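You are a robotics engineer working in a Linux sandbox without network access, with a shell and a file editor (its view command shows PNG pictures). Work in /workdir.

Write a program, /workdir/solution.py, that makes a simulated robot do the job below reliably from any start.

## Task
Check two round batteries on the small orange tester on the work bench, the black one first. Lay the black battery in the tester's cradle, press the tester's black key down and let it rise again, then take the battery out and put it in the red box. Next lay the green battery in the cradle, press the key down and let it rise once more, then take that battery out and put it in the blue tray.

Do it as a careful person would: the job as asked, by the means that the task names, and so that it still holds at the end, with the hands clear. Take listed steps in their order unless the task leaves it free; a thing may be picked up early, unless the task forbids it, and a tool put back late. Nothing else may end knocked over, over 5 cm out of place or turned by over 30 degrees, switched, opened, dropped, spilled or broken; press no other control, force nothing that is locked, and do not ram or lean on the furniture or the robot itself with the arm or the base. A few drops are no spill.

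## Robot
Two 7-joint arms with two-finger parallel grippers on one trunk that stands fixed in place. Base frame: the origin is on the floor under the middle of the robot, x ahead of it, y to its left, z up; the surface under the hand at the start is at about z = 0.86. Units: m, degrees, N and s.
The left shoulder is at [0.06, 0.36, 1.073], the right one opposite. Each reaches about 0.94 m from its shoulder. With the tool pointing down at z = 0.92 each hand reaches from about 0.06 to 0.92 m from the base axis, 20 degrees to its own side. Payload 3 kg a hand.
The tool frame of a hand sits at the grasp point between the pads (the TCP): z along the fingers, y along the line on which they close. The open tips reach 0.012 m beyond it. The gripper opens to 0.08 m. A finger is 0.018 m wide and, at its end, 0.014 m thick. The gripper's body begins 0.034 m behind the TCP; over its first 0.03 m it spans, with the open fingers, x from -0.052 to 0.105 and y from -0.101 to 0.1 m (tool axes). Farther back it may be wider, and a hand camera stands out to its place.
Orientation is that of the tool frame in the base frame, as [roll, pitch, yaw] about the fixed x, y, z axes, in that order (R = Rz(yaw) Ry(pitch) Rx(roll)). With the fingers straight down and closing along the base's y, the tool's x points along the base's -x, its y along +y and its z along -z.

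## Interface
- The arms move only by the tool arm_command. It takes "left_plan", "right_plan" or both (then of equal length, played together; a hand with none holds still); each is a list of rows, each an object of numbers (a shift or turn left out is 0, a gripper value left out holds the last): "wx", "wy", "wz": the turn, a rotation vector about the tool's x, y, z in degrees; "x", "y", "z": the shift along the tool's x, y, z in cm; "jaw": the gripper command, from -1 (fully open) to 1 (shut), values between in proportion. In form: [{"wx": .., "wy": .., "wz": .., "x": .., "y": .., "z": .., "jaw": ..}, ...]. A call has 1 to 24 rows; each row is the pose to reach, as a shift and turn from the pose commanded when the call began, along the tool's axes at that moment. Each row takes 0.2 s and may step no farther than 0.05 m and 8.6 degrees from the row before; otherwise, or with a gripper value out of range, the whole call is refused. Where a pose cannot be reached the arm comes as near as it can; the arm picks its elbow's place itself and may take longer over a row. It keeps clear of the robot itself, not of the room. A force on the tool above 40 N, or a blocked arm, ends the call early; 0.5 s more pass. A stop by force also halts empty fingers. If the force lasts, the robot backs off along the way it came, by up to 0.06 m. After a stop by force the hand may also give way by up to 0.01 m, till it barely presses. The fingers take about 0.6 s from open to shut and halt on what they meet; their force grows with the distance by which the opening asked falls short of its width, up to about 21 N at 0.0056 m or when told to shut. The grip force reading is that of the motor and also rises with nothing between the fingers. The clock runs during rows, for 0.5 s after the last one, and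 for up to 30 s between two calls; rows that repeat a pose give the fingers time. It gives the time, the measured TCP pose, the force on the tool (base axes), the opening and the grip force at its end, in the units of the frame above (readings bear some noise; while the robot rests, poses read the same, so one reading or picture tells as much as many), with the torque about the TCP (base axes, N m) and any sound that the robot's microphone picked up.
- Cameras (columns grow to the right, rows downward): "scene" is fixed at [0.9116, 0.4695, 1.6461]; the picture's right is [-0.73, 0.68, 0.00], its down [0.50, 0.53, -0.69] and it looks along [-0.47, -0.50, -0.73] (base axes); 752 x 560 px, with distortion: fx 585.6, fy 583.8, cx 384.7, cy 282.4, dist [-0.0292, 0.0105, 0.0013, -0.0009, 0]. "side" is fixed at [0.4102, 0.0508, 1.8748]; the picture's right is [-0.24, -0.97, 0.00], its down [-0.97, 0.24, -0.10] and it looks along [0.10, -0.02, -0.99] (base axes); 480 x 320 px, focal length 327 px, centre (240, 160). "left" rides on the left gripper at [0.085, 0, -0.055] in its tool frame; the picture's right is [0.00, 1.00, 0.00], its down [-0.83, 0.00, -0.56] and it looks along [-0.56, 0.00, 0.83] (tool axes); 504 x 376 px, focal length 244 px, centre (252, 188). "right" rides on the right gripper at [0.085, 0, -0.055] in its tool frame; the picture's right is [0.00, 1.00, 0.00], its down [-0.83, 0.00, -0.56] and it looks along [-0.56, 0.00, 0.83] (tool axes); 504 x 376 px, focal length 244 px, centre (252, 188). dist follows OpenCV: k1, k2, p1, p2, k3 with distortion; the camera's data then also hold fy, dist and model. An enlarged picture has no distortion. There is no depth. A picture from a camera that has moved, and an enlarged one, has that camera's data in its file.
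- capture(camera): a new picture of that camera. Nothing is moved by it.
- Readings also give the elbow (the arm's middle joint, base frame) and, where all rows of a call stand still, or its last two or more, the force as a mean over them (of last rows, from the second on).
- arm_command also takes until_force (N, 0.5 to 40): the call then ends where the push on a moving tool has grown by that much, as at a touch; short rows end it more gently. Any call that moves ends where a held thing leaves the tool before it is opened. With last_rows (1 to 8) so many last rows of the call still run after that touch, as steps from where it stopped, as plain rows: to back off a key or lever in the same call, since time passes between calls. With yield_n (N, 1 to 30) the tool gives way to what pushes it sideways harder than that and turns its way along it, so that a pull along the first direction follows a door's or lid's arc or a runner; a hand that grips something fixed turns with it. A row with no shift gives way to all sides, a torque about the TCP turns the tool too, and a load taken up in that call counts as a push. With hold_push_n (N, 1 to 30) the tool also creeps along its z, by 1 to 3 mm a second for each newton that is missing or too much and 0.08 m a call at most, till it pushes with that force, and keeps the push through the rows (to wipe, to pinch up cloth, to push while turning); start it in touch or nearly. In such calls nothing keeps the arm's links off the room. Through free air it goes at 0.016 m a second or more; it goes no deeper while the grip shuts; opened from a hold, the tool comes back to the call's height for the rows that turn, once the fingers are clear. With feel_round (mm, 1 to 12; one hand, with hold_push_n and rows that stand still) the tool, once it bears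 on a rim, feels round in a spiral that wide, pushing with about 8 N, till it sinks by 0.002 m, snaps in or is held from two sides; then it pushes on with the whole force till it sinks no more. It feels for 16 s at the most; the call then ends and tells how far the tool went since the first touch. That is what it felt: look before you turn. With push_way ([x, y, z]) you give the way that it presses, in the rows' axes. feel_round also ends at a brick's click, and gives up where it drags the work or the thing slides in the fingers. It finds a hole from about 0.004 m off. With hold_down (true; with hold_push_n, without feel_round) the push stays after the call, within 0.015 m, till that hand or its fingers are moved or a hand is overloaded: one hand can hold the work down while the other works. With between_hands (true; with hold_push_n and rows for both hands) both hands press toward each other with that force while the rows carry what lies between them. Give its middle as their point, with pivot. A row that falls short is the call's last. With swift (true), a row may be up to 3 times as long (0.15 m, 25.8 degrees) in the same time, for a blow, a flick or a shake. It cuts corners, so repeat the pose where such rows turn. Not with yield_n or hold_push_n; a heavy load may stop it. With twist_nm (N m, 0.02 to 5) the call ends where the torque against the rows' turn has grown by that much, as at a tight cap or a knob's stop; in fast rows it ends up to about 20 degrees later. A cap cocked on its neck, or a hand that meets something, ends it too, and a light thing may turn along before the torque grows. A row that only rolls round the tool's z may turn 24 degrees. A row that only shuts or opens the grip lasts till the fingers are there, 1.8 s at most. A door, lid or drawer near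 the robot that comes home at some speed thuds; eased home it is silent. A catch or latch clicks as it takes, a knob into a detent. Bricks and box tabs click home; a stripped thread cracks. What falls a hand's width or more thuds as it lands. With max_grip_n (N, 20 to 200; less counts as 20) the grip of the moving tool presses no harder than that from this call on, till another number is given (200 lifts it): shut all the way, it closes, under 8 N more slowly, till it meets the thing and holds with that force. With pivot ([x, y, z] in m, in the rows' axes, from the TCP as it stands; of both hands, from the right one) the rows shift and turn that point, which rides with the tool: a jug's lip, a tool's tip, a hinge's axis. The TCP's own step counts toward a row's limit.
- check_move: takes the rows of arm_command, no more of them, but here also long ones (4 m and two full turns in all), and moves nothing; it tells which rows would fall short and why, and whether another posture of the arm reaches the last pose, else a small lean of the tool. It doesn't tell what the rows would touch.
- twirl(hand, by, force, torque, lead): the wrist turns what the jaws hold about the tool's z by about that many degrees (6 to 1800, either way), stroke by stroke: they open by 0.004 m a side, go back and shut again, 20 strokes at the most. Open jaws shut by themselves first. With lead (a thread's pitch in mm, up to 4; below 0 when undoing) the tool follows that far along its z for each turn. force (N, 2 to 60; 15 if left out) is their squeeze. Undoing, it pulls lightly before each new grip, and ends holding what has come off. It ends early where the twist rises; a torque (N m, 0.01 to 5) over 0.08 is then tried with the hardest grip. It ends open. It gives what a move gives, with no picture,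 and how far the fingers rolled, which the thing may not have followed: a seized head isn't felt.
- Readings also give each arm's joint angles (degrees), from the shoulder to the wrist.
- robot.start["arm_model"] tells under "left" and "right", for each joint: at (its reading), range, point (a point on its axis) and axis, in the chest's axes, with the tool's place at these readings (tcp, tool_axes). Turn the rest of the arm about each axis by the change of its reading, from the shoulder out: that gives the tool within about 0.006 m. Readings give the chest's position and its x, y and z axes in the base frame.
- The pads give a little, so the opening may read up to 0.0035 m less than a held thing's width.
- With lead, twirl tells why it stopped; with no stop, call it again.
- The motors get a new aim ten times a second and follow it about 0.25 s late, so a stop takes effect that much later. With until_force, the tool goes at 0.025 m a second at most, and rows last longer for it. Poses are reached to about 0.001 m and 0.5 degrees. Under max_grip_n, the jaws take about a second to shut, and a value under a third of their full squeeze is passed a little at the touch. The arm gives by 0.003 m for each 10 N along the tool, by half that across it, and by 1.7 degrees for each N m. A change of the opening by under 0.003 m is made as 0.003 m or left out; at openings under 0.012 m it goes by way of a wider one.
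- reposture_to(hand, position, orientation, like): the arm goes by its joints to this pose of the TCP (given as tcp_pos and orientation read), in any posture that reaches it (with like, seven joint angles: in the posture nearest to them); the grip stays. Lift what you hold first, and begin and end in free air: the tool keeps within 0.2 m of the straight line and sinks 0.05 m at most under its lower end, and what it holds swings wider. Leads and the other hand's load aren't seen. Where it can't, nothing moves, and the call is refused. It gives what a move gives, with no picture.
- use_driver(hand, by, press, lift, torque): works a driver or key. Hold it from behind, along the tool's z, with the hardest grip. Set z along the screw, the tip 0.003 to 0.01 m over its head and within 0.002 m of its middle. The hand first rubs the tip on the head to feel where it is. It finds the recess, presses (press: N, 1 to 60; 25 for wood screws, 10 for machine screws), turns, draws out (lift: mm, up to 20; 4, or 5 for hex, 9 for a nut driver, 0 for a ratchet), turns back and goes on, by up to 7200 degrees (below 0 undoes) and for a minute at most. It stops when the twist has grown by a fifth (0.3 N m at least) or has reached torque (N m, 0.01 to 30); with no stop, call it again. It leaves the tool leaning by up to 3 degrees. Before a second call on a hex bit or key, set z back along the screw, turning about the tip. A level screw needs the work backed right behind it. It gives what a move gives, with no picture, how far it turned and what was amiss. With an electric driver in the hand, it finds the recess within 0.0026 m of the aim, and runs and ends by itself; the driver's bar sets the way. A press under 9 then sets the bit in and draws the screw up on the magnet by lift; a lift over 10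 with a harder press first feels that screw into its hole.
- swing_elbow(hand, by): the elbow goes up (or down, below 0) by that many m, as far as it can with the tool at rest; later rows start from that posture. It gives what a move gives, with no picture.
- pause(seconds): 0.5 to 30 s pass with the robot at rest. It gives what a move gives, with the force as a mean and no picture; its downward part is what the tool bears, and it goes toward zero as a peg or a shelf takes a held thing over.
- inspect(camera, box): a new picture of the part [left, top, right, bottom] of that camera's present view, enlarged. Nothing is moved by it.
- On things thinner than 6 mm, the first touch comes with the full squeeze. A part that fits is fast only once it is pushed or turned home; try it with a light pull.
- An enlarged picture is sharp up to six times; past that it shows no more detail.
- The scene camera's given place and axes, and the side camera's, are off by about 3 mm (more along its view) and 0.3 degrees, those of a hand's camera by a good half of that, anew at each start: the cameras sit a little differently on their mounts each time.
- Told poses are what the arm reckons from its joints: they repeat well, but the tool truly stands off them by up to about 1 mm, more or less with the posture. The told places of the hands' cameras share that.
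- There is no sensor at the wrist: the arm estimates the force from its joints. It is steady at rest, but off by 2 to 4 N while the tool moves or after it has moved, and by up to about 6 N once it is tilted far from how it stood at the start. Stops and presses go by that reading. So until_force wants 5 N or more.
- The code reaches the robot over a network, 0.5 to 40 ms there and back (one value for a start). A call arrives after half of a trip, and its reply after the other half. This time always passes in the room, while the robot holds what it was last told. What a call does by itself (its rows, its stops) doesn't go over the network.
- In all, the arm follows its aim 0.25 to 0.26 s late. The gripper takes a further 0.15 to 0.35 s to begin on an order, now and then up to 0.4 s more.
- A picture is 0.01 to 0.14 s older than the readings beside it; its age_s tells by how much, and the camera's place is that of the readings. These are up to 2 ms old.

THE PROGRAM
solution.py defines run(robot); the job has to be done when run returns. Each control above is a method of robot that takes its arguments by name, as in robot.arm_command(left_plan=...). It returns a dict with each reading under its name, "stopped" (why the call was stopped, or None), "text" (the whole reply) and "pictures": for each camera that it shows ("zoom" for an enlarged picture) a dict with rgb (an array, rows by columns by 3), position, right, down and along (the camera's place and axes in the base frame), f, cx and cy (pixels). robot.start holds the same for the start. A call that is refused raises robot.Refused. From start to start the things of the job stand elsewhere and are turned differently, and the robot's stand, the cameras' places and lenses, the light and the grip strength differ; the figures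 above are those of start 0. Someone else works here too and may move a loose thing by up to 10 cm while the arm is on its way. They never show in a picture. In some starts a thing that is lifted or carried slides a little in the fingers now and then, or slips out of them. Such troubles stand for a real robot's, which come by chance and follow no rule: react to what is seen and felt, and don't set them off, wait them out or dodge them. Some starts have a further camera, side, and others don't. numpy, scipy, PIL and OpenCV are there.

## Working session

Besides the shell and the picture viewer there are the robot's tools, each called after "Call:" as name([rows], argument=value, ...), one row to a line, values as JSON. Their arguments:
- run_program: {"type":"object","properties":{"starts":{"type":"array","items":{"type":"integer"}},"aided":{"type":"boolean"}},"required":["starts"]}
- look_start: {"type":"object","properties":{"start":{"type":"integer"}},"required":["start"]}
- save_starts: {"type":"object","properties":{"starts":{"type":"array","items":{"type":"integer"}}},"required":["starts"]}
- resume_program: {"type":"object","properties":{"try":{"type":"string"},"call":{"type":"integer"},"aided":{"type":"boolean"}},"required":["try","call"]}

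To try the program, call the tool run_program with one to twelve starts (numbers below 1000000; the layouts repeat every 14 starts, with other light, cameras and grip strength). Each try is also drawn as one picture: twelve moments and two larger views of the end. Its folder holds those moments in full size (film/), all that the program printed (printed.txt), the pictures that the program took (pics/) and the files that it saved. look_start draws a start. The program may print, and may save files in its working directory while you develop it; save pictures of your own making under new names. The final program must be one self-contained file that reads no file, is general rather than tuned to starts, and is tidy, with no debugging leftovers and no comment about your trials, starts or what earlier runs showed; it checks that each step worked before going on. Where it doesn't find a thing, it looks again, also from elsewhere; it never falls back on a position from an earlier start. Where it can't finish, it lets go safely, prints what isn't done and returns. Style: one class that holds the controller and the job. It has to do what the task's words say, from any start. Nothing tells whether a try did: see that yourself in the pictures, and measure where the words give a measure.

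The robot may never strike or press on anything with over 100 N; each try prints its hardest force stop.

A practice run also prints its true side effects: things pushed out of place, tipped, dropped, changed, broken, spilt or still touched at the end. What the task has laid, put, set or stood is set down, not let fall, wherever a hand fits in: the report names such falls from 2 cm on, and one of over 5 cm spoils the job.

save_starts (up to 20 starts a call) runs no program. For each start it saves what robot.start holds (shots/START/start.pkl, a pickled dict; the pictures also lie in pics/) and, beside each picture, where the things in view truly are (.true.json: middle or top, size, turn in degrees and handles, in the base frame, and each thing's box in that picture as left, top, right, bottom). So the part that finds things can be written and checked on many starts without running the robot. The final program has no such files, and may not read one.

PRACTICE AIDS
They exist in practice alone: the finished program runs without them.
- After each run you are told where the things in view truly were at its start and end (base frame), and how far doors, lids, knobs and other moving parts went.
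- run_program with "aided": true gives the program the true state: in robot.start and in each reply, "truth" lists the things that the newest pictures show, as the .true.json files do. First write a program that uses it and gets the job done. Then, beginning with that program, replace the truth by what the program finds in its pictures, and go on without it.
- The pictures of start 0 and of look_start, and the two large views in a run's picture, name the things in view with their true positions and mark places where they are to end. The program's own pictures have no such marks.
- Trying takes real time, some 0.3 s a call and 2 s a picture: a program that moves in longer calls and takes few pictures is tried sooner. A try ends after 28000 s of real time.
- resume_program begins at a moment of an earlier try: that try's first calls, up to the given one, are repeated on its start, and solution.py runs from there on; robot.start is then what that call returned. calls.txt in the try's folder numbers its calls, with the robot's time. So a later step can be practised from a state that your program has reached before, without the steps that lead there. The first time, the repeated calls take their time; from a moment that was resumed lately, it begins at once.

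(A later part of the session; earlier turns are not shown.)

```bash
cd /workdir && wc -l w/sol.py && sed -n 1,380p w/sol.py
```

```text
1006 w/sol.py
"""Check two batteries on the bench tester; the black one then goes in the red box, the green one in the blue tray.

The hand cameras survey the bench, which gives the things of the job and a height map of everything else.
Each thing is measured again from close by just before it is used, and each step is checked before the next.

A hand's pose is [x, y, z, spin, pitch, roll]: with all angles 0 the fingers point down and close along y,
and pitch leans them forward. A thing's pose is [x, y, z, yaw, slope]: a battery's is that of its middle and
points to its plus end, the others' are taken at their foot. Lengths are in metres and angles in degrees.
"""
import contextlib
import itertools
from types import SimpleNamespace

import cv2
import numpy as np
from scipy.ndimage import gaussian_filter1d
from scipy.spatial.transform import Rotation

# The robot.
HANDS = {'left': 1, 'right': -1}
DOWN = np.diag([-1.0, 1.0, -1.0])
UP = np.array([0, 0, 1.0, 0, 0, 0])
TIP = 0.012
MAX_STRETCH, MAX_TWIST = 0.712, 148
OPEN, PEEP, ACROSS, ENDWISE = 0.08, 0.05, 0.022, 0.066
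MOUNT = np.array([0.085, 0, -0.055])
CAMERA_AXES = np.array([[0, 1, 0], [-0.8268, 0, -0.5625], [-0.5625, 0, 0.8268]]).T
PARK = np.array([0.33, 0.60, 1.12, 0, 0, 0])
LOOKOUTS = np.array([(0.40, 0.22, 1.12, 0, -15, 0), (0.60, 0.32, 1.10, 0, -15, 0), (0.78, 0.29, 1.07, 0, -5, 0),
                     (0.79, 0.26, 1.07, -80, -5, 0), (0.78, 0.16, 1.07, -160, -5, 0), (0.72, 0.00, 1.07, -90, -8, 0),
                     (0.55, 0.04, 1.09, -40, -12, 0)])
LOOKOUT_SHIFTS = np.array([(0, 0, 0, 0, 0, 0), (-0.05, 0.02, 0, 25, 0, 0), (0.02, -0.06, 0.02, -20, 0, 0)])

# The things.
BENCH, BENCH_COLOUR = 0.86, np.array([175.0, 135.0, 90.0])
SORTING = {'black': 'box', 'green': 'tray'}
RADIUS, LENGTH, BAND = 0.0067, 0.05, 0.011
TESTER_SIZE, TESTER_HEIGHT, WALL_HEIGHT, SEAT_HEIGHT = (0.110, 0.085), 0.030, 0.028, 0.022
CRADLE, CRADLE_LENGTH = np.array([0.012, 0.020]), 0.054
KEY, KEY_RADIUS, KEY_HEIGHT = np.array([0.018, -0.020]), 0.011, 0.032
DISPLAY, DISPLAY_SIZE = np.array([-0.040, 0.0]), (0.0196, 0.0536)
CONTAINERS = {'box': SimpleNamespace(colour='red', size=(0.100, 0.080), height=0.045, floor=0.003, wall=0.004),
              'tray': SimpleNamespace(colour='blue', size=(0.150, 0.085), height=0.016, floor=0.003, wall=0.006)}

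# The height map, and the margins that a hand should keep from what it shows.
CELL, ORIGIN, SHAPE = 0.002, np.array([0.2, -0.6]), (400, 600)
MARGINS = (0.002, 0.005, 0.009, 0.015)

# Mixes of red, green and blue that rise across an edge: into a thing of that colour, or out of a battery's body.
TINTS = {'red': np.array([0.5, -1, 0]), 'blue': np.array([-1, 0, 1]), 'grey': np.array([-1, 0, 1]),
         'white': np.array([0, 0, 1]), 'light': np.ones(3) / 3,
         'black': np.array([0.8, 0, 0.2]), 'green': np.array([0.5, -1, 0.5])}


# -------------------------------------------------------------------------------------------------- geometry
def wrap(angle):
    return (np.asarray(angle) + 180.0) % 360.0 - 180.0


def ramp(value, zero, one):
    return np.clip((value - zero) / (one - zero), 0, 1)


def combinations(*choices):
    return np.array(list(itertools.product(*choices)), float)


def lattice(xs, ys, zs, step=0.008):
    return combinations(*[np.linspace(a, b, 1 + int(np.ceil(abs(b - a) / step))) for a, b in (xs, ys, zs)])


def direction(yaw, slope=0.0):
    yaw, slope = np.radians(yaw), np.radians(slope)
    return np.array([np.cos(yaw) * np.cos(slope), np.sin(yaw) * np.cos(slope), np.sin(slope)])


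def on_thing(thing, offset, height=0.0):
    return thing[:3] + offset[0] * direction(thing[3]) + offset[1] * direction(thing[3] + 90) + [0, 0, height]


def within(thing, size, points, offset=(0, 0)):
    """Which points lie over a rectangle of that size on the thing."""
    points = points[..., :2] - on_thing(thing, offset)[:2]
    return ((np.abs(points @ direction(thing[3])[:2]) <= size[0] / 2)
            & (np.abs(points @ direction(thing[3] + 90)[:2]) <= size[1] / 2))


def grid(origin, shape):
    return origin + CELL * np.moveaxis(np.indices(shape), 0, -1)


def attitude(pose):
    pose = np.asarray(pose, float)
    angles = np.stack([pose[..., 3], pose[..., 5], -pose[..., 4]], -1)
    return Rotation.from_euler('ZXY', angles, degrees=True).as_matrix() @ DOWN


def mirrored(hand, pose):
    """A pose given for the left hand, for either hand."""
    return pose * [1, HANDS[hand], 1, HANDS[hand], 1, 1]


def shoulder(hand):
    return np.array([0.06, 0.36 * HANDS[hand], 1.073])


def arm_strain(hand, poses):
    """How far the poses stretch the arm, and how far they twist its wrist from the middle of its range."""
    arm = np.einsum('...ji,...j->...i', attitude(poses), poses[..., :3] - shoulder(hand))
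    stretch = np.hypot(np.hypot(arm[..., 0], arm[..., 1]) - 0.088, arm[..., 2] - 0.207)
    return stretch, wrap(np.degrees(np.arctan2(arm[..., 1], -arm[..., 0])) - 45 * HANDS[hand])


def wound(hand, pose):
    """The pose with its spin counted the way that the wrist gets there."""
    outward = pose[:2] - shoulder(hand)[:2]
    spin = np.degrees(np.arctan2(outward[1], outward[0])) - 45 * HANDS[hand] - arm_strain(hand, pose)[1]
    return np.r_[pose[:3], pose[3] + 360 * np.round((spin - pose[3]) / 360), pose[4:]]


def within_reach(hand, pose):
    pose = np.array(pose, float)
    outward = pose[:2] - shoulder(hand)[:2]
    for _ in range(3):
        pose[:2] -= max(0.0, arm_strain(hand, pose)[0] - MAX_STRETCH) * outward / np.linalg.norm(outward)
    return pose


def tip_drop(pitch):
    """How far below the grasp point the finger tips end."""
    return TIP * np.cos(np.radians(pitch)) + 0.009 * np.abs(np.sin(np.radians(pitch)))


def bite(pitch):
    """Where along their width the pads of a leaning hand reach deepest."""
    return 0.006 * np.clip(pitch / 8.0, -1, 1)


def finger_points(gap):
    one = np.vstack([lattice((-0.009, 0.009), (gap / 2, gap / 2 + 0.014), (TIP, TIP), 0.005),
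                     lattice((-0.011, 0.011), (gap / 2 + 0.020, gap / 2 + 0.020), (-0.014, -0.014)),
                     lattice((-0.011, 0.011), (gap / 2 + 0.027, gap / 2 + 0.027), (-0.022, -0.022))])
    return np.vstack([one, one * [1, -1, 1]])


PALM = np.vstack([lattice((-0.019, 0.019), (-0.098, 0.098), (-0.031, -0.031)),
                  lattice((-0.022, 0.022), (-0.103, 0.103), (-0.042, -0.042)),
                  lattice((-0.031, 0.031), (-0.103, 0.103), (-0.077, -0.077), 0.015),
                  lattice((-0.052, -0.028), (-0.018, 0.018), (-0.041, -0.041)),
                  lattice((0.070, 0.105), (-0.014, 0.014), (-0.043, -0.043))])


def hand_points(gap, held=None):
    """Points on the underside of the hand and of the battery that it holds, in the tool's frame."""
    points = [PALM, finger_points(gap)]
    if held:
        points.append(held.centre + np.linspace(-LENGTH / 2, LENGTH / 2, 9)[:, None] * held.axis + [0, 0, RADIUS])
    return np.vstack(points)


# -------------------------------------------------------------------------------------------------- pictures
def camera(picture, position, axes, gain=1.0):
    return SimpleNamespace(position=position, axes=axes, f=picture['f'], rgb=(picture['rgb'] * gain).astype(np.float32),
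                           centre=np.array([picture['cx'], picture['cy']]) - 0.5)


def project(view, points):
    local = (np.asarray(points) - view.position) @ view.axes
    return view.centre + view.f * local[..., :2] / np.maximum(local[..., 2:], 1e-3)


def sample(image, pixels):
    """The image at the pixels; NaN stands for what a picture doesn't show."""
    flat = pixels.reshape(len(pixels), -1, 2).astype(np.float32)
    values = cv2.remap(image, flat, None, cv2.INTER_LINEAR, borderValue=(np.nan,) * 4)
    return values.reshape(pixels.shape[:-1] + image.shape[2:])


def from_above(view, image, origin, shape, z):
    """An image taken in the view, laid on a level grid."""
    lens = np.array([[view.f, 0, view.centre[0]], [0, view.f, view.centre[1]], [0, 0, 1]])
    plane = np.array([[0, CELL, 0], [CELL, 0, 0], np.r_[origin, z] - view.position]).T
    return cv2.warpPerspective(image, lens @ view.axes.T @ plane, shape[::-1],
                               flags=cv2.INTER_LINEAR | cv2.WARP_INVERSE_MAP, borderValue=(np.nan,) * 4)


def steepness(view, points):
    """The squared cosine of the angle from upright at which the view sees points on the bench."""
    rise = (view.position[2] - BENCH) ** 2
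    return (rise / (rise + np.sum((points[..., :2] - view.position[:2]) ** 2, -1))).astype(np.float32)


def colour_share(view, colour):
    """How well each pixel matches the colour, from 0 to 1."""
    lab = cv2.cvtColor(np.clip(np.nan_to_num(view.rgb) / 255, 0, 1), cv2.COLOR_RGB2Lab)
    light, a, b = np.moveaxis(lab + 0 * view.rgb, -1, 0)
    grey = ramp(np.hypot(a, b - 6), 19, 11)
    return dict(red=ramp(a, 12, 24) * ramp(a - 0.7 * b, 0, 8), blue=ramp(b, -8, -18),
                orange=ramp(a, 11, 19) * ramp(b, 33, 43), green=ramp(a, -3, -14) * ramp(b, 2, 12),
                grey=grey, black=grey * ramp(light, 55, 30), white=grey * ramp(light, 40, 62))[colour]


def colour_map(views, colour, origin, shape, levels):
    """How much of the colour stands at all the levels over a grid, mostly by the steepest views."""
    total, weight, cells = 0.0, 0.0, grid(origin, shape)
    for view in views:
        image = colour_share(view, colour)
        share = np.min([from_above(view, image, origin, shape, z) for z in levels], 0)
        trust = steepness(view, cells) ** 6 * np.isfinite(share)
        total, weight = total + np.nan_to_num(share) * trust, weight + trust
    return total / np.where(weight > 0, weight, np.nan)


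def relief(views):
    """Heights over the bench: where the views don't see bare wood, the level at which they agree best."""
    images = []
    for view in views:
        red, green, blue = np.moveaxis(np.log(cv2.GaussianBlur(view.rgb, (0, 0), 1.5) + 8), -1, 0)
        wood = (red - green > 0.035 + 0.4 * (green - blue)) & (red - green < 0.4) & (np.abs(green - blue - 0.42) < 0.2)
        images.append(np.dstack([np.log(cv2.GaussianBlur(view.rgb, (0, 0), 1.0) + 20), wood]))
    trusts = [steepness(view, grid(ORIGIN, SHAPE)) ** 2 for view in views]
    levels = np.arange(0.003, 0.1, 0.005, dtype=np.float32)
    solid, solids, misfits = True, [], []
    for level in levels:
        weight, self_weight, total, squares = 1e-6, 0.0, 0.0, 0.0
        for view, image, trust in zip(views, images, trusts):
            seen = from_above(view, image, ORIGIN, SHAPE, BENCH + level)
            trust = trust * np.isfinite(seen[..., 0])
            seen = cv2.patchNaNs(seen, 0)
            weight, self_weight, total = weight + trust, self_weight + trust ** 2, total + seen * trust[..., None]
            squares = squares + trust * np.einsum('ijk,ijk->ij', seen[..., :3], seen[..., :3])
        solid = solid & (total[..., 3] < 0.3 * weight)
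        scatter = np.maximum(squares - np.sum(total[..., :3] ** 2, -1) / weight, 0) + 0.001
        misfit = np.sqrt(scatter / np.maximum(weight - self_weight / weight, 1e-4))
        solids.append(solid)
        misfits.append(cv2.GaussianBlur(np.where(solid, np.minimum(misfit, 0.6), 0.6) * solids[0], (0, 0), 10))
    likely = (misfits <= 1.05 * np.min(misfits, 0)) * levels[:, None, None]
    heights = np.minimum(likely.max(0), (solids * levels[:, None, None]).max(0)) + 0.004
    return heights * cv2.morphologyEx(solids[0].astype(np.uint8), cv2.MORPH_OPEN, np.ones((3, 3), np.uint8))


def likeness(patch, other):
    return cv2.matchTemplate(patch, other[8:-8, 8:-8], cv2.TM_CCOEFF_NORMED).max()


# -------------------------------------------------------------------------------------------------- edge models
def pieces(*lines):
    """Cut (tint, polyline) pairs into straight pieces; facing along a piece, the tint is higher on its left."""
    ends = np.concatenate([np.stack([line[:-1], line[1:]], 1) for _, line in lines])
    return ends, np.concatenate([np.tile(tint, (len(line) - 1, 1)) for tint, line in lines])


def rectangle(size, centre, corner):
    """The sides of a rectangle, anticlockwise and short of its corners."""
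    x, y = np.divide(size, 2)
    sides = [((-x + corner, -y), (x - corner, -y)), ((x, -y + corner), (x, y - corner))]
    return [centre + sign * np.linspace(a, b, 5) for sign in (1, -1) for a, b in sides]


def outline(thing, view, tint, lines, low, high):
    """The outline of an upright wall: its foot where it faces the camera, and its top elsewhere."""
    axes = np.array([direction(thing[3]), direction(thing[3] + 90)])
    ends, tints = pieces(*[(tint, thing[:3] + line @ axes) for line in lines])
    facing = np.cross(ends[:, 1] - ends[:, 0], view.position - ends[:, 0])[:, 2] < 0
    ends[..., 2] += np.where(facing, low, high)[:, None]
    return ends, tints


def battery_edges(colour, battery, view, radius=0.00695, end=0.0245):
    axis, ray = direction(battery[3], battery[4]), view.position - battery[:3]
    ray -= (ray @ axis) * axis
    facing, limb = ray / np.linalg.norm(ray), np.arccos(radius / np.linalg.norm(ray))

    def curve(along, around):
        along, around = np.reshape(along, (-1, 1)), np.reshape(around, (-1, 1))
        return battery[:3] + along * axis + radius * (np.cos(around) * facing + np.sin(around) * np.cross(facing, axis))

    body, band, arc = np.linspace(-0.023, 0.009, 6), np.linspace(0.013, 0.023, 3), np.linspace(-1.2, 1.2, 7)
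    tint, white = TINTS[colour], TINTS['white']
    return pieces((tint, curve(body, limb)), (-tint, curve(body, -limb)), (-white, curve(band, limb)),
                  (white, curve(band, -limb)), (tint, curve(-end, arc)), (-tint, curve(BAND, arc)), (white, curve(end, arc)))


def pad_edges(shift):
    """The edges of the open pads in the tool's frame, for a camera that is shifted on its mount."""
    lines = [np.linspace((0.009, 0.0491, 0.008), (0.009, 0.0491, -0.003), 4),
             np.linspace((0.007, 0.0482, -0.0055), (-0.007, 0.0483, -0.0055), 4),
             np.linspace((0.009, 0.042, 0.0092), (0.009, 0.047, 0.0092), 3)]
    return pieces(*[(TINTS['light'], side - shift) for line in lines for side in (line, line[::-1] * [1, -1, 1])])


def edges(name, pose, view):
    if name == 'pads':
        return pad_edges(pose)
    if name in SORTING:
        return battery_edges(name, pose, view)
    if name in CONTAINERS:
        kind = CONTAINERS[name]
        return outline(pose, view, TINTS[kind.colour], rectangle(kind.size, 0, 0.012), 0.001, kind.height - 0.002)
    key = KEY + KEY_RADIUS * np.array([direction(turn)[:2] for turn in range(0, 361, 30)])
    parts = [outline(pose, view, TINTS['grey'], rectangle(DISPLAY_SIZE, DISPLAY, 0.002), TESTER_HEIGHT, TESTER_HEIGHT),
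             outline(pose, view, TINTS['grey'], [key], WALL_HEIGHT, KEY_HEIGHT)]
    return [np.concatenate(part) for part in zip(*parts)]


def trace(view, ends, tints, reach):
    """Look across each piece for its edge: the pixel, the normal over its noise, and how clear it is (NaN if hidden)."""
    pixels = project(view, ends)
    along = pixels[:, 1] - pixels[:, 0]
    normal = along[:, ::-1] * [1, -1] / np.maximum(np.linalg.norm(along, axis=1, keepdims=True), 1e-6)
    scale = view.f / np.linalg.norm(ends.mean(1) - view.position, axis=1)
    steps, spans = np.linspace(-1, 1, 41), np.maximum(reach * scale, 3.0)
    across = (steps * spans[:, None])[:, None, :, None] * normal[:, None, None]
    spots = pixels[:, None, None, 0] + np.linspace(0.05, 0.95, 8)[:, None, None] * along[:, None, None] + across
    profiles = np.einsum('spkc,sc->sk', sample(view.rgb, spots), tints) / 8
    rise = np.nan_to_num([blur * gaussian_filter1d(profile, blur, order=1, mode='nearest')
                          for profile, blur in zip(profiles, np.maximum(1.0, 20 / spans))])
    best = (rise * (1 - 0.4 * steps ** 2))[:, 1:-1].argmax(1) + 1
    before, peak, after = (rise[np.arange(len(rise)), best + k] for k in (-1, 0, 1))
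    shift = np.clip(0.5 * (before - after) / np.minimum(before - 2 * peak + after, -1e-9), -1, 1)
    found = pixels.mean(1) + ((steps[best] + shift / 20) * spans)[:, None] * normal
    return found, normal / np.hypot(0.5, 0.00015 * scale)[:, None], ramp(peak, 0, 8) + 0 * profiles.sum(1)


def fit(name, start, spread, views, reaches=(0.005, 0.003, 0.0015, 0.001)):
    """Move a model by about its spread until its edges lie on those in the views; also tell what share of them do."""
    spread, moved = np.array(spread), np.zeros(len(start))

    def misses(trial):
        middles = [project(view, edges(name, start + spread * trial, view)[0]).mean(1) for view in views]
        return np.sum((np.concatenate(middles) - found) * normals, 1)

    for reach in reaches:
        traces = [trace(view, *edges(name, start + spread * moved, view), reach) for view in views]
        found, normals, clear = (np.concatenate(part) for part in zip(*traces))
        slopes = np.stack([misses(moved + 0.01 * unit) - misses(moved) for unit in np.eye(len(moved))], 1) / 0.01
        for width in (8.0, 4.0, 2.0, 1.5, 1.5):
            miss = misses(moved)
            weighted = slopes.T * np.nan_to_num(clear) / (1 + (miss / width) ** 2) ** 2
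            moved -= np.linalg.solve(weighted @ slopes + np.eye(len(moved)), weighted @ miss + moved)
    hits = np.nansum(clear * (np.abs(misses(moved)) < 2.5))
    return start + spread * moved, hits / max(np.isfinite(clear).sum(), len(clear) / 2)


# -------------------------------------------------------------------------------------------------- finding things
def border(x, y, width):
    return [(-x, x, y - width, y), (-x, x, -y, width - y), (-x, width - x, -y, y), (x - width, x, -y, y)]


def battery_looks(body, like_body):
    return [(body, 0, 1, [(-22, -8, -5, 5)]), (body, 0, 1, [(-5, 9, -5, 5)]), ('white', 0, 1, [(14, 22, -4, 4)]),
            *[(like_body, 1.3, 0, [box]) for box in ((-22, 9, 11, 14), (-22, 9, -14, -11), (-34, -30, -5, 5))],
            *[('white', 1.1, 0, [box]) for box in ((12, 24, 11, 14), (12, 24, -14, -11), (30, 34, -5, 5))]]


# For each thing: the levels at which it is looked at, and its parts as
# (colour, the share of it that scores 0, the share that scores 1, boxes in millimetres).
LOOKS = {'black': ([0.003], battery_looks('black', 'grey')),
         'green': ([0.003], battery_looks('green', 'green')),
         'tester': ([0.03], [('orange', 0, 0.9, [(-52, 52, -40, 40)]), ('orange', 1, 0, [(-47, -33, -24, 24)]),
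                             ('grey', -0.3, 1, [(12, 24, -26, -14)]), ('orange', 1.5, 0, border(65, 53, 7))]),
         'box': ([0.005, 0.044], [('red', 0, 1, border(47, 37, 7)), ('red', 1, 0, border(60, 50, 7))]),
         'tray': ([0.003, 0.015], [('blue', 0, 1, border(72, 39, 7)), ('blue', 1, 0, border(85, 53, 7))])}

SPREADS = {name: (0.004, 0.004, 0.002, 8, 4) if name in SORTING else (0.004, 0.004, 0.0005, 4, 0) for name in LOOKS}


def search(name, views, low, high, z):
    """The few poses at that height, between two corners, at which the views look most like the thing, with scores."""
    levels, parts = LOOKS[name]
    spots = [np.vstack([lattice(box[:2], box[2:], (0, 0), 4 if name in SORTING else 7) for box in boxes]) / 1000
             for *_, boxes in parts]
    rim = 1 + int(np.linalg.norm(np.vstack(spots), axis=1).max() / CELL)
    origin, shape = low - rim * CELL, tuple(np.rint((high - low) / CELL).astype(int) + 2 * rim)
    maps = {colour: colour_map(views, colour, origin, shape, np.add(z, levels)) for colour in {part[0] for part in parts}}
    nearby = cv2.blur(np.nan_to_num(maps[parts[0][0]]), (rim // 2,) * 2)
    cells = rim + np.argwhere(nearby[rim:-rim, rim:-rim] > 0.1)
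    yaws = np.arange(0, 180 if name in CONTAINERS else 360, 6)
    scores = np.ones((len(cells), len(yaws)))
    for score, yaw in zip(scores.T, yaws):
```

```bash
cd /workdir && sed -n 380,760p w/sol.py
```

```text
    for score, yaw in zip(scores.T, yaws):
        for (colour, zero, one, _), points in zip(parts, spots):
            offsets = np.rint(points[:, :2] @ [direction(yaw)[:2], direction(yaw + 90)[:2]] / CELL).astype(int)
            values = maps[colour].take((cells @ (shape[1], 1))[:, None] + offsets @ (shape[1], 1))
            shown = np.isfinite(values).sum(1)
            trust = ramp(shown / len(points), 0.1, 0.4)
            score *= trust * ramp(np.nansum(values, 1) / np.maximum(shown, 1), zero, one) + 0.5 * (1 - trust)
    found, places = [], origin + CELL * cells
    while scores.any() and len(found) < (3 if name in SORTING else 1):
        place, turn = np.unravel_index(scores.argmax(), scores.shape)
        found.append((scores[place, turn], np.r_[places[place], z, yaws[turn], 0]))
        scores[np.linalg.norm(places - places[place], axis=1) < 0.012] = 0
    return found


def settle(name, guess, views):
    """Fit the thing's edges in the steepest views, starting anew from beside the guess while the fit is poor."""
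    showing = [view for view in views if np.isfinite(sample(view.rgb, project(view, guess[None, :3]))).all()]
    views, best = sorted(showing or views, key=lambda view: -steepness(view, guess))[:4], (guess, 0.0)
    for along, across, turn in ((0, 0, 0), (-0.003, 0.002, 0), (-0.003, -0.002, 0), (0, 0, 5), (0, 0, -5), (0.004, 0, 0)):
        if best[1] < 0.85:
            start = np.r_[on_thing(guess, (along, across)), guess[3] + turn, guess[4]]
            best = max(best, fit(name, start, SPREADS[name], views), key=lambda result: result[1])
    return best


def locate(name, views, guesses, least=0.1):
    """The thing's pose: the best of the scored guesses, once it is fitted by its edges."""
    best = None
    for score, guess in sorted(guesses, key=lambda scored: -scored[0]):
        if score > least:
            pose, quality = settle(name, guess, views)
            TRACE(name, score, quality, pose)
            if score * quality ** 2 > least:
                best, least = pose, score * quality ** 2
    if best is None:
        raise RuntimeError(f'{title(name)} is not to be seen')
    return best


def title(name):
    return f'the {name} battery' if name in SORTING else f'the {name}'


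def TRACE(*a):
    pass


# -------------------------------------------------------------------------------------------------- the job
class BatteryCheck:
    def __init__(self, robot):
        self.robot = robot
        self.reply = robot.start
        self.setbacks = (RuntimeError, robot.Refused)
        self.pose = {hand: np.zeros(6) for hand in HANDS}
        self.pose = {hand: wound(hand, self.measured(hand)) for hand in HANDS}
        self.gap = {hand: OPEN for hand in HANDS}
        self.held = None
        self.mount, self.gain = {}, {}
        self.shifts = itertools.cycle(LOOKOUT_SHIFTS)
        self.things = {}
        self.unsorted = list(SORTING)
        self.clutter, self.tops = None, {}

    # ---------------------------------------------------------------------------------------------- steps
    def run(self):
        steps = [('find the things', self.survey)]
        for colour, container in SORTING.items():
            steps += [(f'lay the {colour} battery in the cradle', self.bring, colour, 'tester'),
                      (f'press the key for the {colour} battery', self.test, colour),
                      (f'put the {colour} battery in the {container}', self.sort, colour)]
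        try:
            while steps:
                self.persist(*steps[0][1:])
                steps.pop(0)
            print('Both batteries are checked and put away.')
        except self.setbacks as setback:
            print(f'Stopped because {setback}. Not done:', '; '.join(step[0] for step in steps))
        finally:
            self.withdraw()

    def persist(self, step, *arguments, attempts=5):
        """Do a step; after a setback, free the hands, look over the whole bench anew and try again."""
        for attempt in range(attempts):
            try:
                if attempt and step != self.survey:
                    self.set_aside()
                    self.survey()
                return step(*arguments)
            except self.setbacks as setback:
                if attempt == attempts - 1:
                    raise
                print(f'Looking again because {setback}.')

    def bring(self, colour, goal):
        for _ in range(3):
            if not self.held and self.lies_in(colour, goal):
                return
            if not self.held:
                self.pick(colour, goal)
            self.put()
        if not self.lies_in(colour, goal):
            raise RuntimeError(f'{title(colour)} does not lie in {title(goal)}')

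    def test(self, colour):
        """Press the key; if the display shows no reading, seat the battery anew and press once more."""
        self.bring(colour, 'tester')
        if not self.press_key():
            self.pick(colour, 'tester')
            self.bring(colour, 'tester')
            self.press_key()

    def sort(self, colour):
        self.bring(colour, SORTING[colour])
        self.unsorted.remove(colour)

    def pick(self, colour, goal):
        grasp = self.plan(colour, goal)
        self.take_turn(grasp.hand)
        self.measure_battery(colour, grasp.hand, [self.aside(grasp.hand, grasp.pose), grasp.pose + 0.05 * UP])
        grasp = self.plan(colour, goal)
        hand = grasp.hand
        self.take_turn(hand)
        self.hover(hand, grasp.pose + 0.04 * UP, grasp.opening)
        self.approach(hand, grasp.pose)
        touch = self.touch_down(hand, grasp.pose[2])
        if grasp.lift:
            self.creep(hand, touch + grasp.lift)
        self.set_gap(hand, 0.0)
        self.held = grasp
        self.check_grip()
        try:
            self.rise(hand, 0.03)
        except RuntimeError:
            # A battery that slides in the fingers can jolt the hand without being lost.
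            self.check_grip()
            self.rise(hand, 0.03)
        self.check_grip()

    def put(self):
        held, hand = self.held, self.held.hand
        pose = self.release_pose()
        for _ in range(3):
            height = 0.035 if held.goal == 'tester' else 0.05
            self.hover(hand, pose + height * UP)
            self.check_grip()
            self.measure_held()
            if held.goal != 'bench':
                self.measure_thing(held.goal, hand)
            earlier, pose = pose, self.release_pose()
            if np.linalg.norm(pose[:2] - earlier[:2]) < 0.02 and abs(wrap(pose[3] - earlier[3])) < 20:
                break
        self.hover(hand, pose + height * UP)
        self.approach(hand, pose)
        self.check_grip()
        self.creep(hand, pose[2] + 0.0005)
        self.things[held.colour] = self.held_pose()
        self.held = None
        self.set_gap(hand, held.gap)
        self.rise(hand, 0.03)
        self.measure_battery(held.colour, hand, [pose + 0.05 * UP, self.aside(hand, pose)])

    def press_key(self):
        """Press the key till it clicks and let it rise; tell whether the display showed a reading in between."""
        hand, pose = self.key_pose(HANDS)
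        self.take_turn(hand)
        self.hover(hand, pose + 0.035 * UP, 0.0)
        self.measure_thing('tester', hand)
        hand, pose = self.key_pose([hand])
        self.hover(hand, pose + 0.025 * UP)
        self.approach(hand, pose)
        idle = self.read_display(hand)
        for depth in np.arange(0.008, 0.025, 0.004):
            self.creep(hand, pose[2] - depth)
            clicked = 'click' in str(self.reply.get('heard'))
            if clicked or self.reply[hand + '_ft_force'][2] > 28:
                break
        pressed = self.read_display(hand)
        self.creep(hand, pose[2] + 0.009)
        released = self.read_display(hand)
        self.rise(hand, 0.025)
        reading = likeness(idle, pressed) < 0.93
        if not (clicked or reading):
            raise RuntimeError('the key did not go down')
        if reading and likeness(released, pressed) > likeness(released, idle):
            raise RuntimeError('the key did not rise')
        return reading

    def set_aside(self):
        """Get clear, and lay a battery that is still held on a free spot of the bench."""
        self.get_clear()
        if self.held:
            self.held.goal = 'bench'
            with contextlib.suppress(*self.setbacks):
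                self.put()
            self.get_clear()

    def withdraw(self):
        """Let go safely of whatever is still held, and take both hands away."""
        self.set_aside()
        if self.held:
            hand, gap = self.held.hand, self.held.gap
            with contextlib.suppress(*self.setbacks):
                self.follow(hand, [self.at_height(hand, BENCH + TIP)], step=0.01, until_force=6)
            self.held = None
            with contextlib.suppress(*self.setbacks):
                self.set_gap(hand, gap)
            self.get_clear()
        for hand in HANDS:
            with contextlib.suppress(*self.setbacks):
                self.park(hand)

    # ---------------------------------------------------------------------------------------------- checks
    def lies_in(self, colour, goal):
        battery, thing = self.things[colour], self.things[goal]
        if goal == 'tester':
            miss = battery[:3] - on_thing(thing, CRADLE, SEAT_HEIGHT + RADIUS)
            return (np.linalg.norm(miss[:2]) < 0.006 and abs(miss[2]) < 0.003
                    and abs(battery[4]) < 5 and abs(wrap(2 * (battery[3] - thing[3]))) < 20)
        kind = CONTAINERS[goal]
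        return within(thing, kind.size, battery) and battery[2] < BENCH + kind.floor + RADIUS + 0.005

    def gripping(self):
        width = LENGTH if self.held.gap == ENDWISE else 2 * RADIUS
        return abs(self.reply[self.held.hand + '_finger_gap'] - width) < 0.005

    def check_grip(self):
        if not self.gripping():
            raise RuntimeError(f'{title(self.held.colour)} is not in the fingers')

    # ---------------------------------------------------------------------------------------------- looking
    def calibrate(self, hand, shots):
        """Find where the camera sits from the open pads, and its colour cast from the bench."""
        pads = [camera(picture, MOUNT, CAMERA_AXES) for _, picture in shots]
        self.mount[hand] = MOUNT + fit('pads', np.zeros(3), [0.002] * 3, pads, (0.006, 0.003, 0.0012))[0]
        self.gain[hand] = 1.0
        bench = lattice((0.35, 0.7), (-0.4, 0.4), (BENCH, BENCH))
        views = [self.view(hand, *shot) for shot in shots]
        colours = np.concatenate([sample(view.rgb, project(view, bench))[steepness(view, bench) > 0.4] for view in views])
        self.gain[hand] = BENCH_COLOUR / np.nanmedian(colours, 0)

    def view(self, hand, pose, picture, masked=True):
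        """A hand camera's picture with its place in the room, and without the fingers and what they hold."""
        frame = attitude(pose)
        view = camera(picture, pose[:3] + frame @ self.mount[hand], frame @ CAMERA_AXES, self.gain[hand])
        if masked:
            inner = self.reply[hand + '_finger_gap'] / 2 - 0.001
            finger = np.vstack([combinations((-0.011, 0.011), (inner, inner + 0.018), (TIP + 0.001,)),
                                combinations((-0.015, 0.015), (inner + 0.008, inner + 0.042), (-0.036,))])
            bodies = [finger, finger * [1, -1, 1]]
            if self.held and self.held.hand == hand:
                ends = [self.held.centre + side * self.held.axis for side in (-0.022, 0.022)]
                bodies.append(np.vstack([end + 0.009 * combinations(*[(-1, 1)] * 3) for end in ends]))
            for body in bodies:
                corners = project(view, pose[:3] + body @ frame.T).astype(np.int32)
                cv2.fillConvexPoly(view.rgb, cv2.convexHull(corners), (np.nan,) * 3)
        return view

    def shot(self, hand):
        return self.measured(hand), self.robot.capture(camera=hand)['pictures'][hand]

    def close_up(self, hand, point, radius, masked=True):
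        pose, whole = self.measured(hand), self.robot.start['pictures'][hand]
        size = np.array(whole['rgb'].shape[1::-1])
        corners = project(self.view(hand, pose, whole, False), point + radius * combinations((-1, 1), (-1, 1), (0,)))
        low = np.clip(corners.min(0), 0, size - 60)
        box = [int(edge) for edge in (*low, *np.clip(corners.max(0), low + 60, size))]
        return self.view(hand, pose, self.robot.inspect(camera=hand, box=box)['pictures']['zoom'], masked)

    def survey(self):
        """Look over the bench with both hands, each time from other places."""
        views, shift = [], next(self.shifts)
        for hand in HANDS:
            self.take_turn(hand)
            self.park(hand)
            shots = []
            for lookout in LOOKOUTS:
                self.follow(hand, [within_reach(hand, mirrored(hand, lookout + shift))], settle=3)
                shots.append(self.shot(hand))
            if hand not in self.mount:
                self.calibrate(hand, shots)
            views += [self.view(hand, *shot) for shot in shots]
            self.park(hand)
        self.find_things(views)
        self.map_clutter(views)
        self.update_map()

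    def find_things(self, views):
        low, high = ORIGIN + 0.05, ORIGIN + CELL * np.array(SHAPE) - 0.05
        things = {name: locate(name, views, search(name, views, low, high, BENCH)) for name in ('tester', *CONTAINERS)}
        tester = things['tester'][:2]
        for colour in self.unsorted:
            if not (self.held and self.held.colour == colour):
                guesses = (search(colour, views, low, high, BENCH + RADIUS + 0.001)
                           + search(colour, views, tester - 0.06, tester + 0.06, BENCH + TESTER_HEIGHT + 0.002))
                things[colour] = locate(colour, views, guesses, least=0.04)
        self.things = things

    def map_clutter(self, views):
        """Make the height map of all that is not a thing of the job."""
        heights, cells = relief(views), grid(ORIGIN, SHAPE)
        bench_edge = np.argmax(np.mean(heights == 0, 1) > 0.5)
        heights[:bench_edge + 5] = 0
        for name, size in [('tester', TESTER_SIZE)] + [(name, kind.size) for name, kind in CONTAINERS.items()]:
            heights[within(self.things[name], np.add(size, 0.02), cells)] = 0
        # The far side of a thing is poorly seen, so it counts as no lower than its front.
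        for nearer, row in zip(heights, heights[1:]):
            row[:] = np.maximum(row, nearer * (row > 0))
        for name, kind in CONTAINERS.items():
            filled = colour_map(views, kind.colour, ORIGIN, SHAPE, [BENCH + kind.floor + RADIUS]) < 0.3
            inside = within(self.things[name], np.subtract(kind.size, 2 * kind.wall + 0.008), cells)
            heights[inside & filled] = kind.floor + 2 * RADIUS
        for colour in SORTING.keys() & self.things.keys():
            heights[within(self.things[colour], (LENGTH + 0.018, 2 * RADIUS + 0.018), cells)] = 0
        self.clutter = heights

    def measure_battery(self, colour, hand, lookouts):
        battery, views = self.things[colour], []
        for lookout in lookouts:
            self.hover(hand, lookout, PEEP)
            views.append(self.close_up(hand, battery[:3], 0.05))
        guesses = search(colour, views, battery[:2] - 0.03, battery[:2] + 0.03, battery[2])
        guesses += [(score, battery) for score, _ in guesses[:1]]
        shaded = within(self.things['box'], CONTAINERS['box'].size, battery)
        self.things[colour] = locate(colour, views, guesses, least=0.025 if shaded else 0.1)
        self.update_map()

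    def measure_thing(self, name, hand):
        """Measure the tester or a container from above it; if it has been moved, the map no longer holds."""
        found, quality = fit(name, self.things[name], SPREADS[name], [self.view(hand, *self.shot(hand))])
        TRACE(name, 1, quality, found)
        if quality < 0.65:
            raise RuntimeError(f'{title(name)} is not where it was')
        self.things[name] = np.r_[found[:2], BENCH, found[3:]]
        self.update_map()

    def held_pose(self):
        pose = self.measured(self.held.hand)
        x, y, z = attitude(pose) @ self.held.axis
        return np.r_[pose[:3] + attitude(pose) @ self.held.centre, np.degrees([np.arctan2(y, x), np.arcsin(z)])]

    def measure_held(self):
        """See how far the battery has slid down or tipped in the fingers."""
        held, battery = self.held, self.held_pose()
        view = self.close_up(held.hand, battery[:3], 0.03, masked=False)
        fits = [fit(held.colour, battery + [0, 0, -slide, 0, tip], (0.0008, 0.0008, 0.003, 1, 6), [view])
                for slide, tip in ((0, 0), (0.004, -10), (0.004, 10))]
        battery, quality = max(fits, key=lambda result: result[1])
        TRACE('held', 1, quality, battery)
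        if quality > 0.45:
            pose = self.measured(held.hand)
            held.centre, held.axis = (battery[:3] - pose[:3]) @ attitude(pose), direction(*battery[3:]) @ attitude(pose)

    def read_display(self, hand):
        """The figures on the tester's display, as seen from straight above."""
        tester = self.things['tester']
        view = self.close_up(hand, on_thing(tester, DISPLAY, TESTER_HEIGHT), 0.03)
        offsets = DISPLAY + 0.00025 * (np.moveaxis(np.indices((65, 201)), 0, -1) - [32, 100])
        points = on_thing(tester, (0, 0), TESTER_HEIGHT) + offsets @ [direction(tester[3]), direction(tester[3] + 90)]
        patch = np.log(np.nan_to_num(sample(view.rgb, project(view, points))[..., 1]) + 30)
        return cv2.GaussianBlur(patch, (0, 0), 2) - cv2.GaussianBlur(patch, (0, 0), 10)

    # ---------------------------------------------------------------------------------------------- planning
    def update_map(self, without=None):
        """Put the things of the job on the height map, and widen it by each margin."""
        heights, cells, tester = self.clutter.copy(), grid(ORIGIN, SHAPE), self.things['tester']
        heights[within(tester, np.add(TESTER_SIZE, 0.002), cells)] = TESTER_HEIGHT
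        heights[within(tester, (CRADLE_LENGTH, TESTER_SIZE[1] + 0.002), cells, (CRADLE[0], 0))] = WALL_HEIGHT
        for name, kind in CONTAINERS.items():
            heights[within(self.things[name], np.add(kind.size, 0.002), cells)] = kind.height
            inside = within(self.things[name], np.subtract(kind.size, 2 * kind.wall), cells)
            heights[inside] = np.maximum(self.clutter[inside], kind.floor)
        for colour in SORTING.keys() & self.things.keys() - {self.held.colour if self.held else without}:
            under = within(self.things[colour], (LENGTH, 2 * RADIUS), cells)
            heights[under] = np.maximum(heights[under], self.things[colour][2] + RADIUS - BENCH)
        for margin in MARGINS:
            disc = cv2.getStructuringElement(cv2.MORPH_ELLIPSE, (2 * round(margin / CELL) + 1,) * 2)
            self.tops[margin] = BENCH + cv2.dilate(heights, disc)

    def headroom(self, poses, points, margin):
        """For each pose, how high the points of the hand stay above the map."""
```

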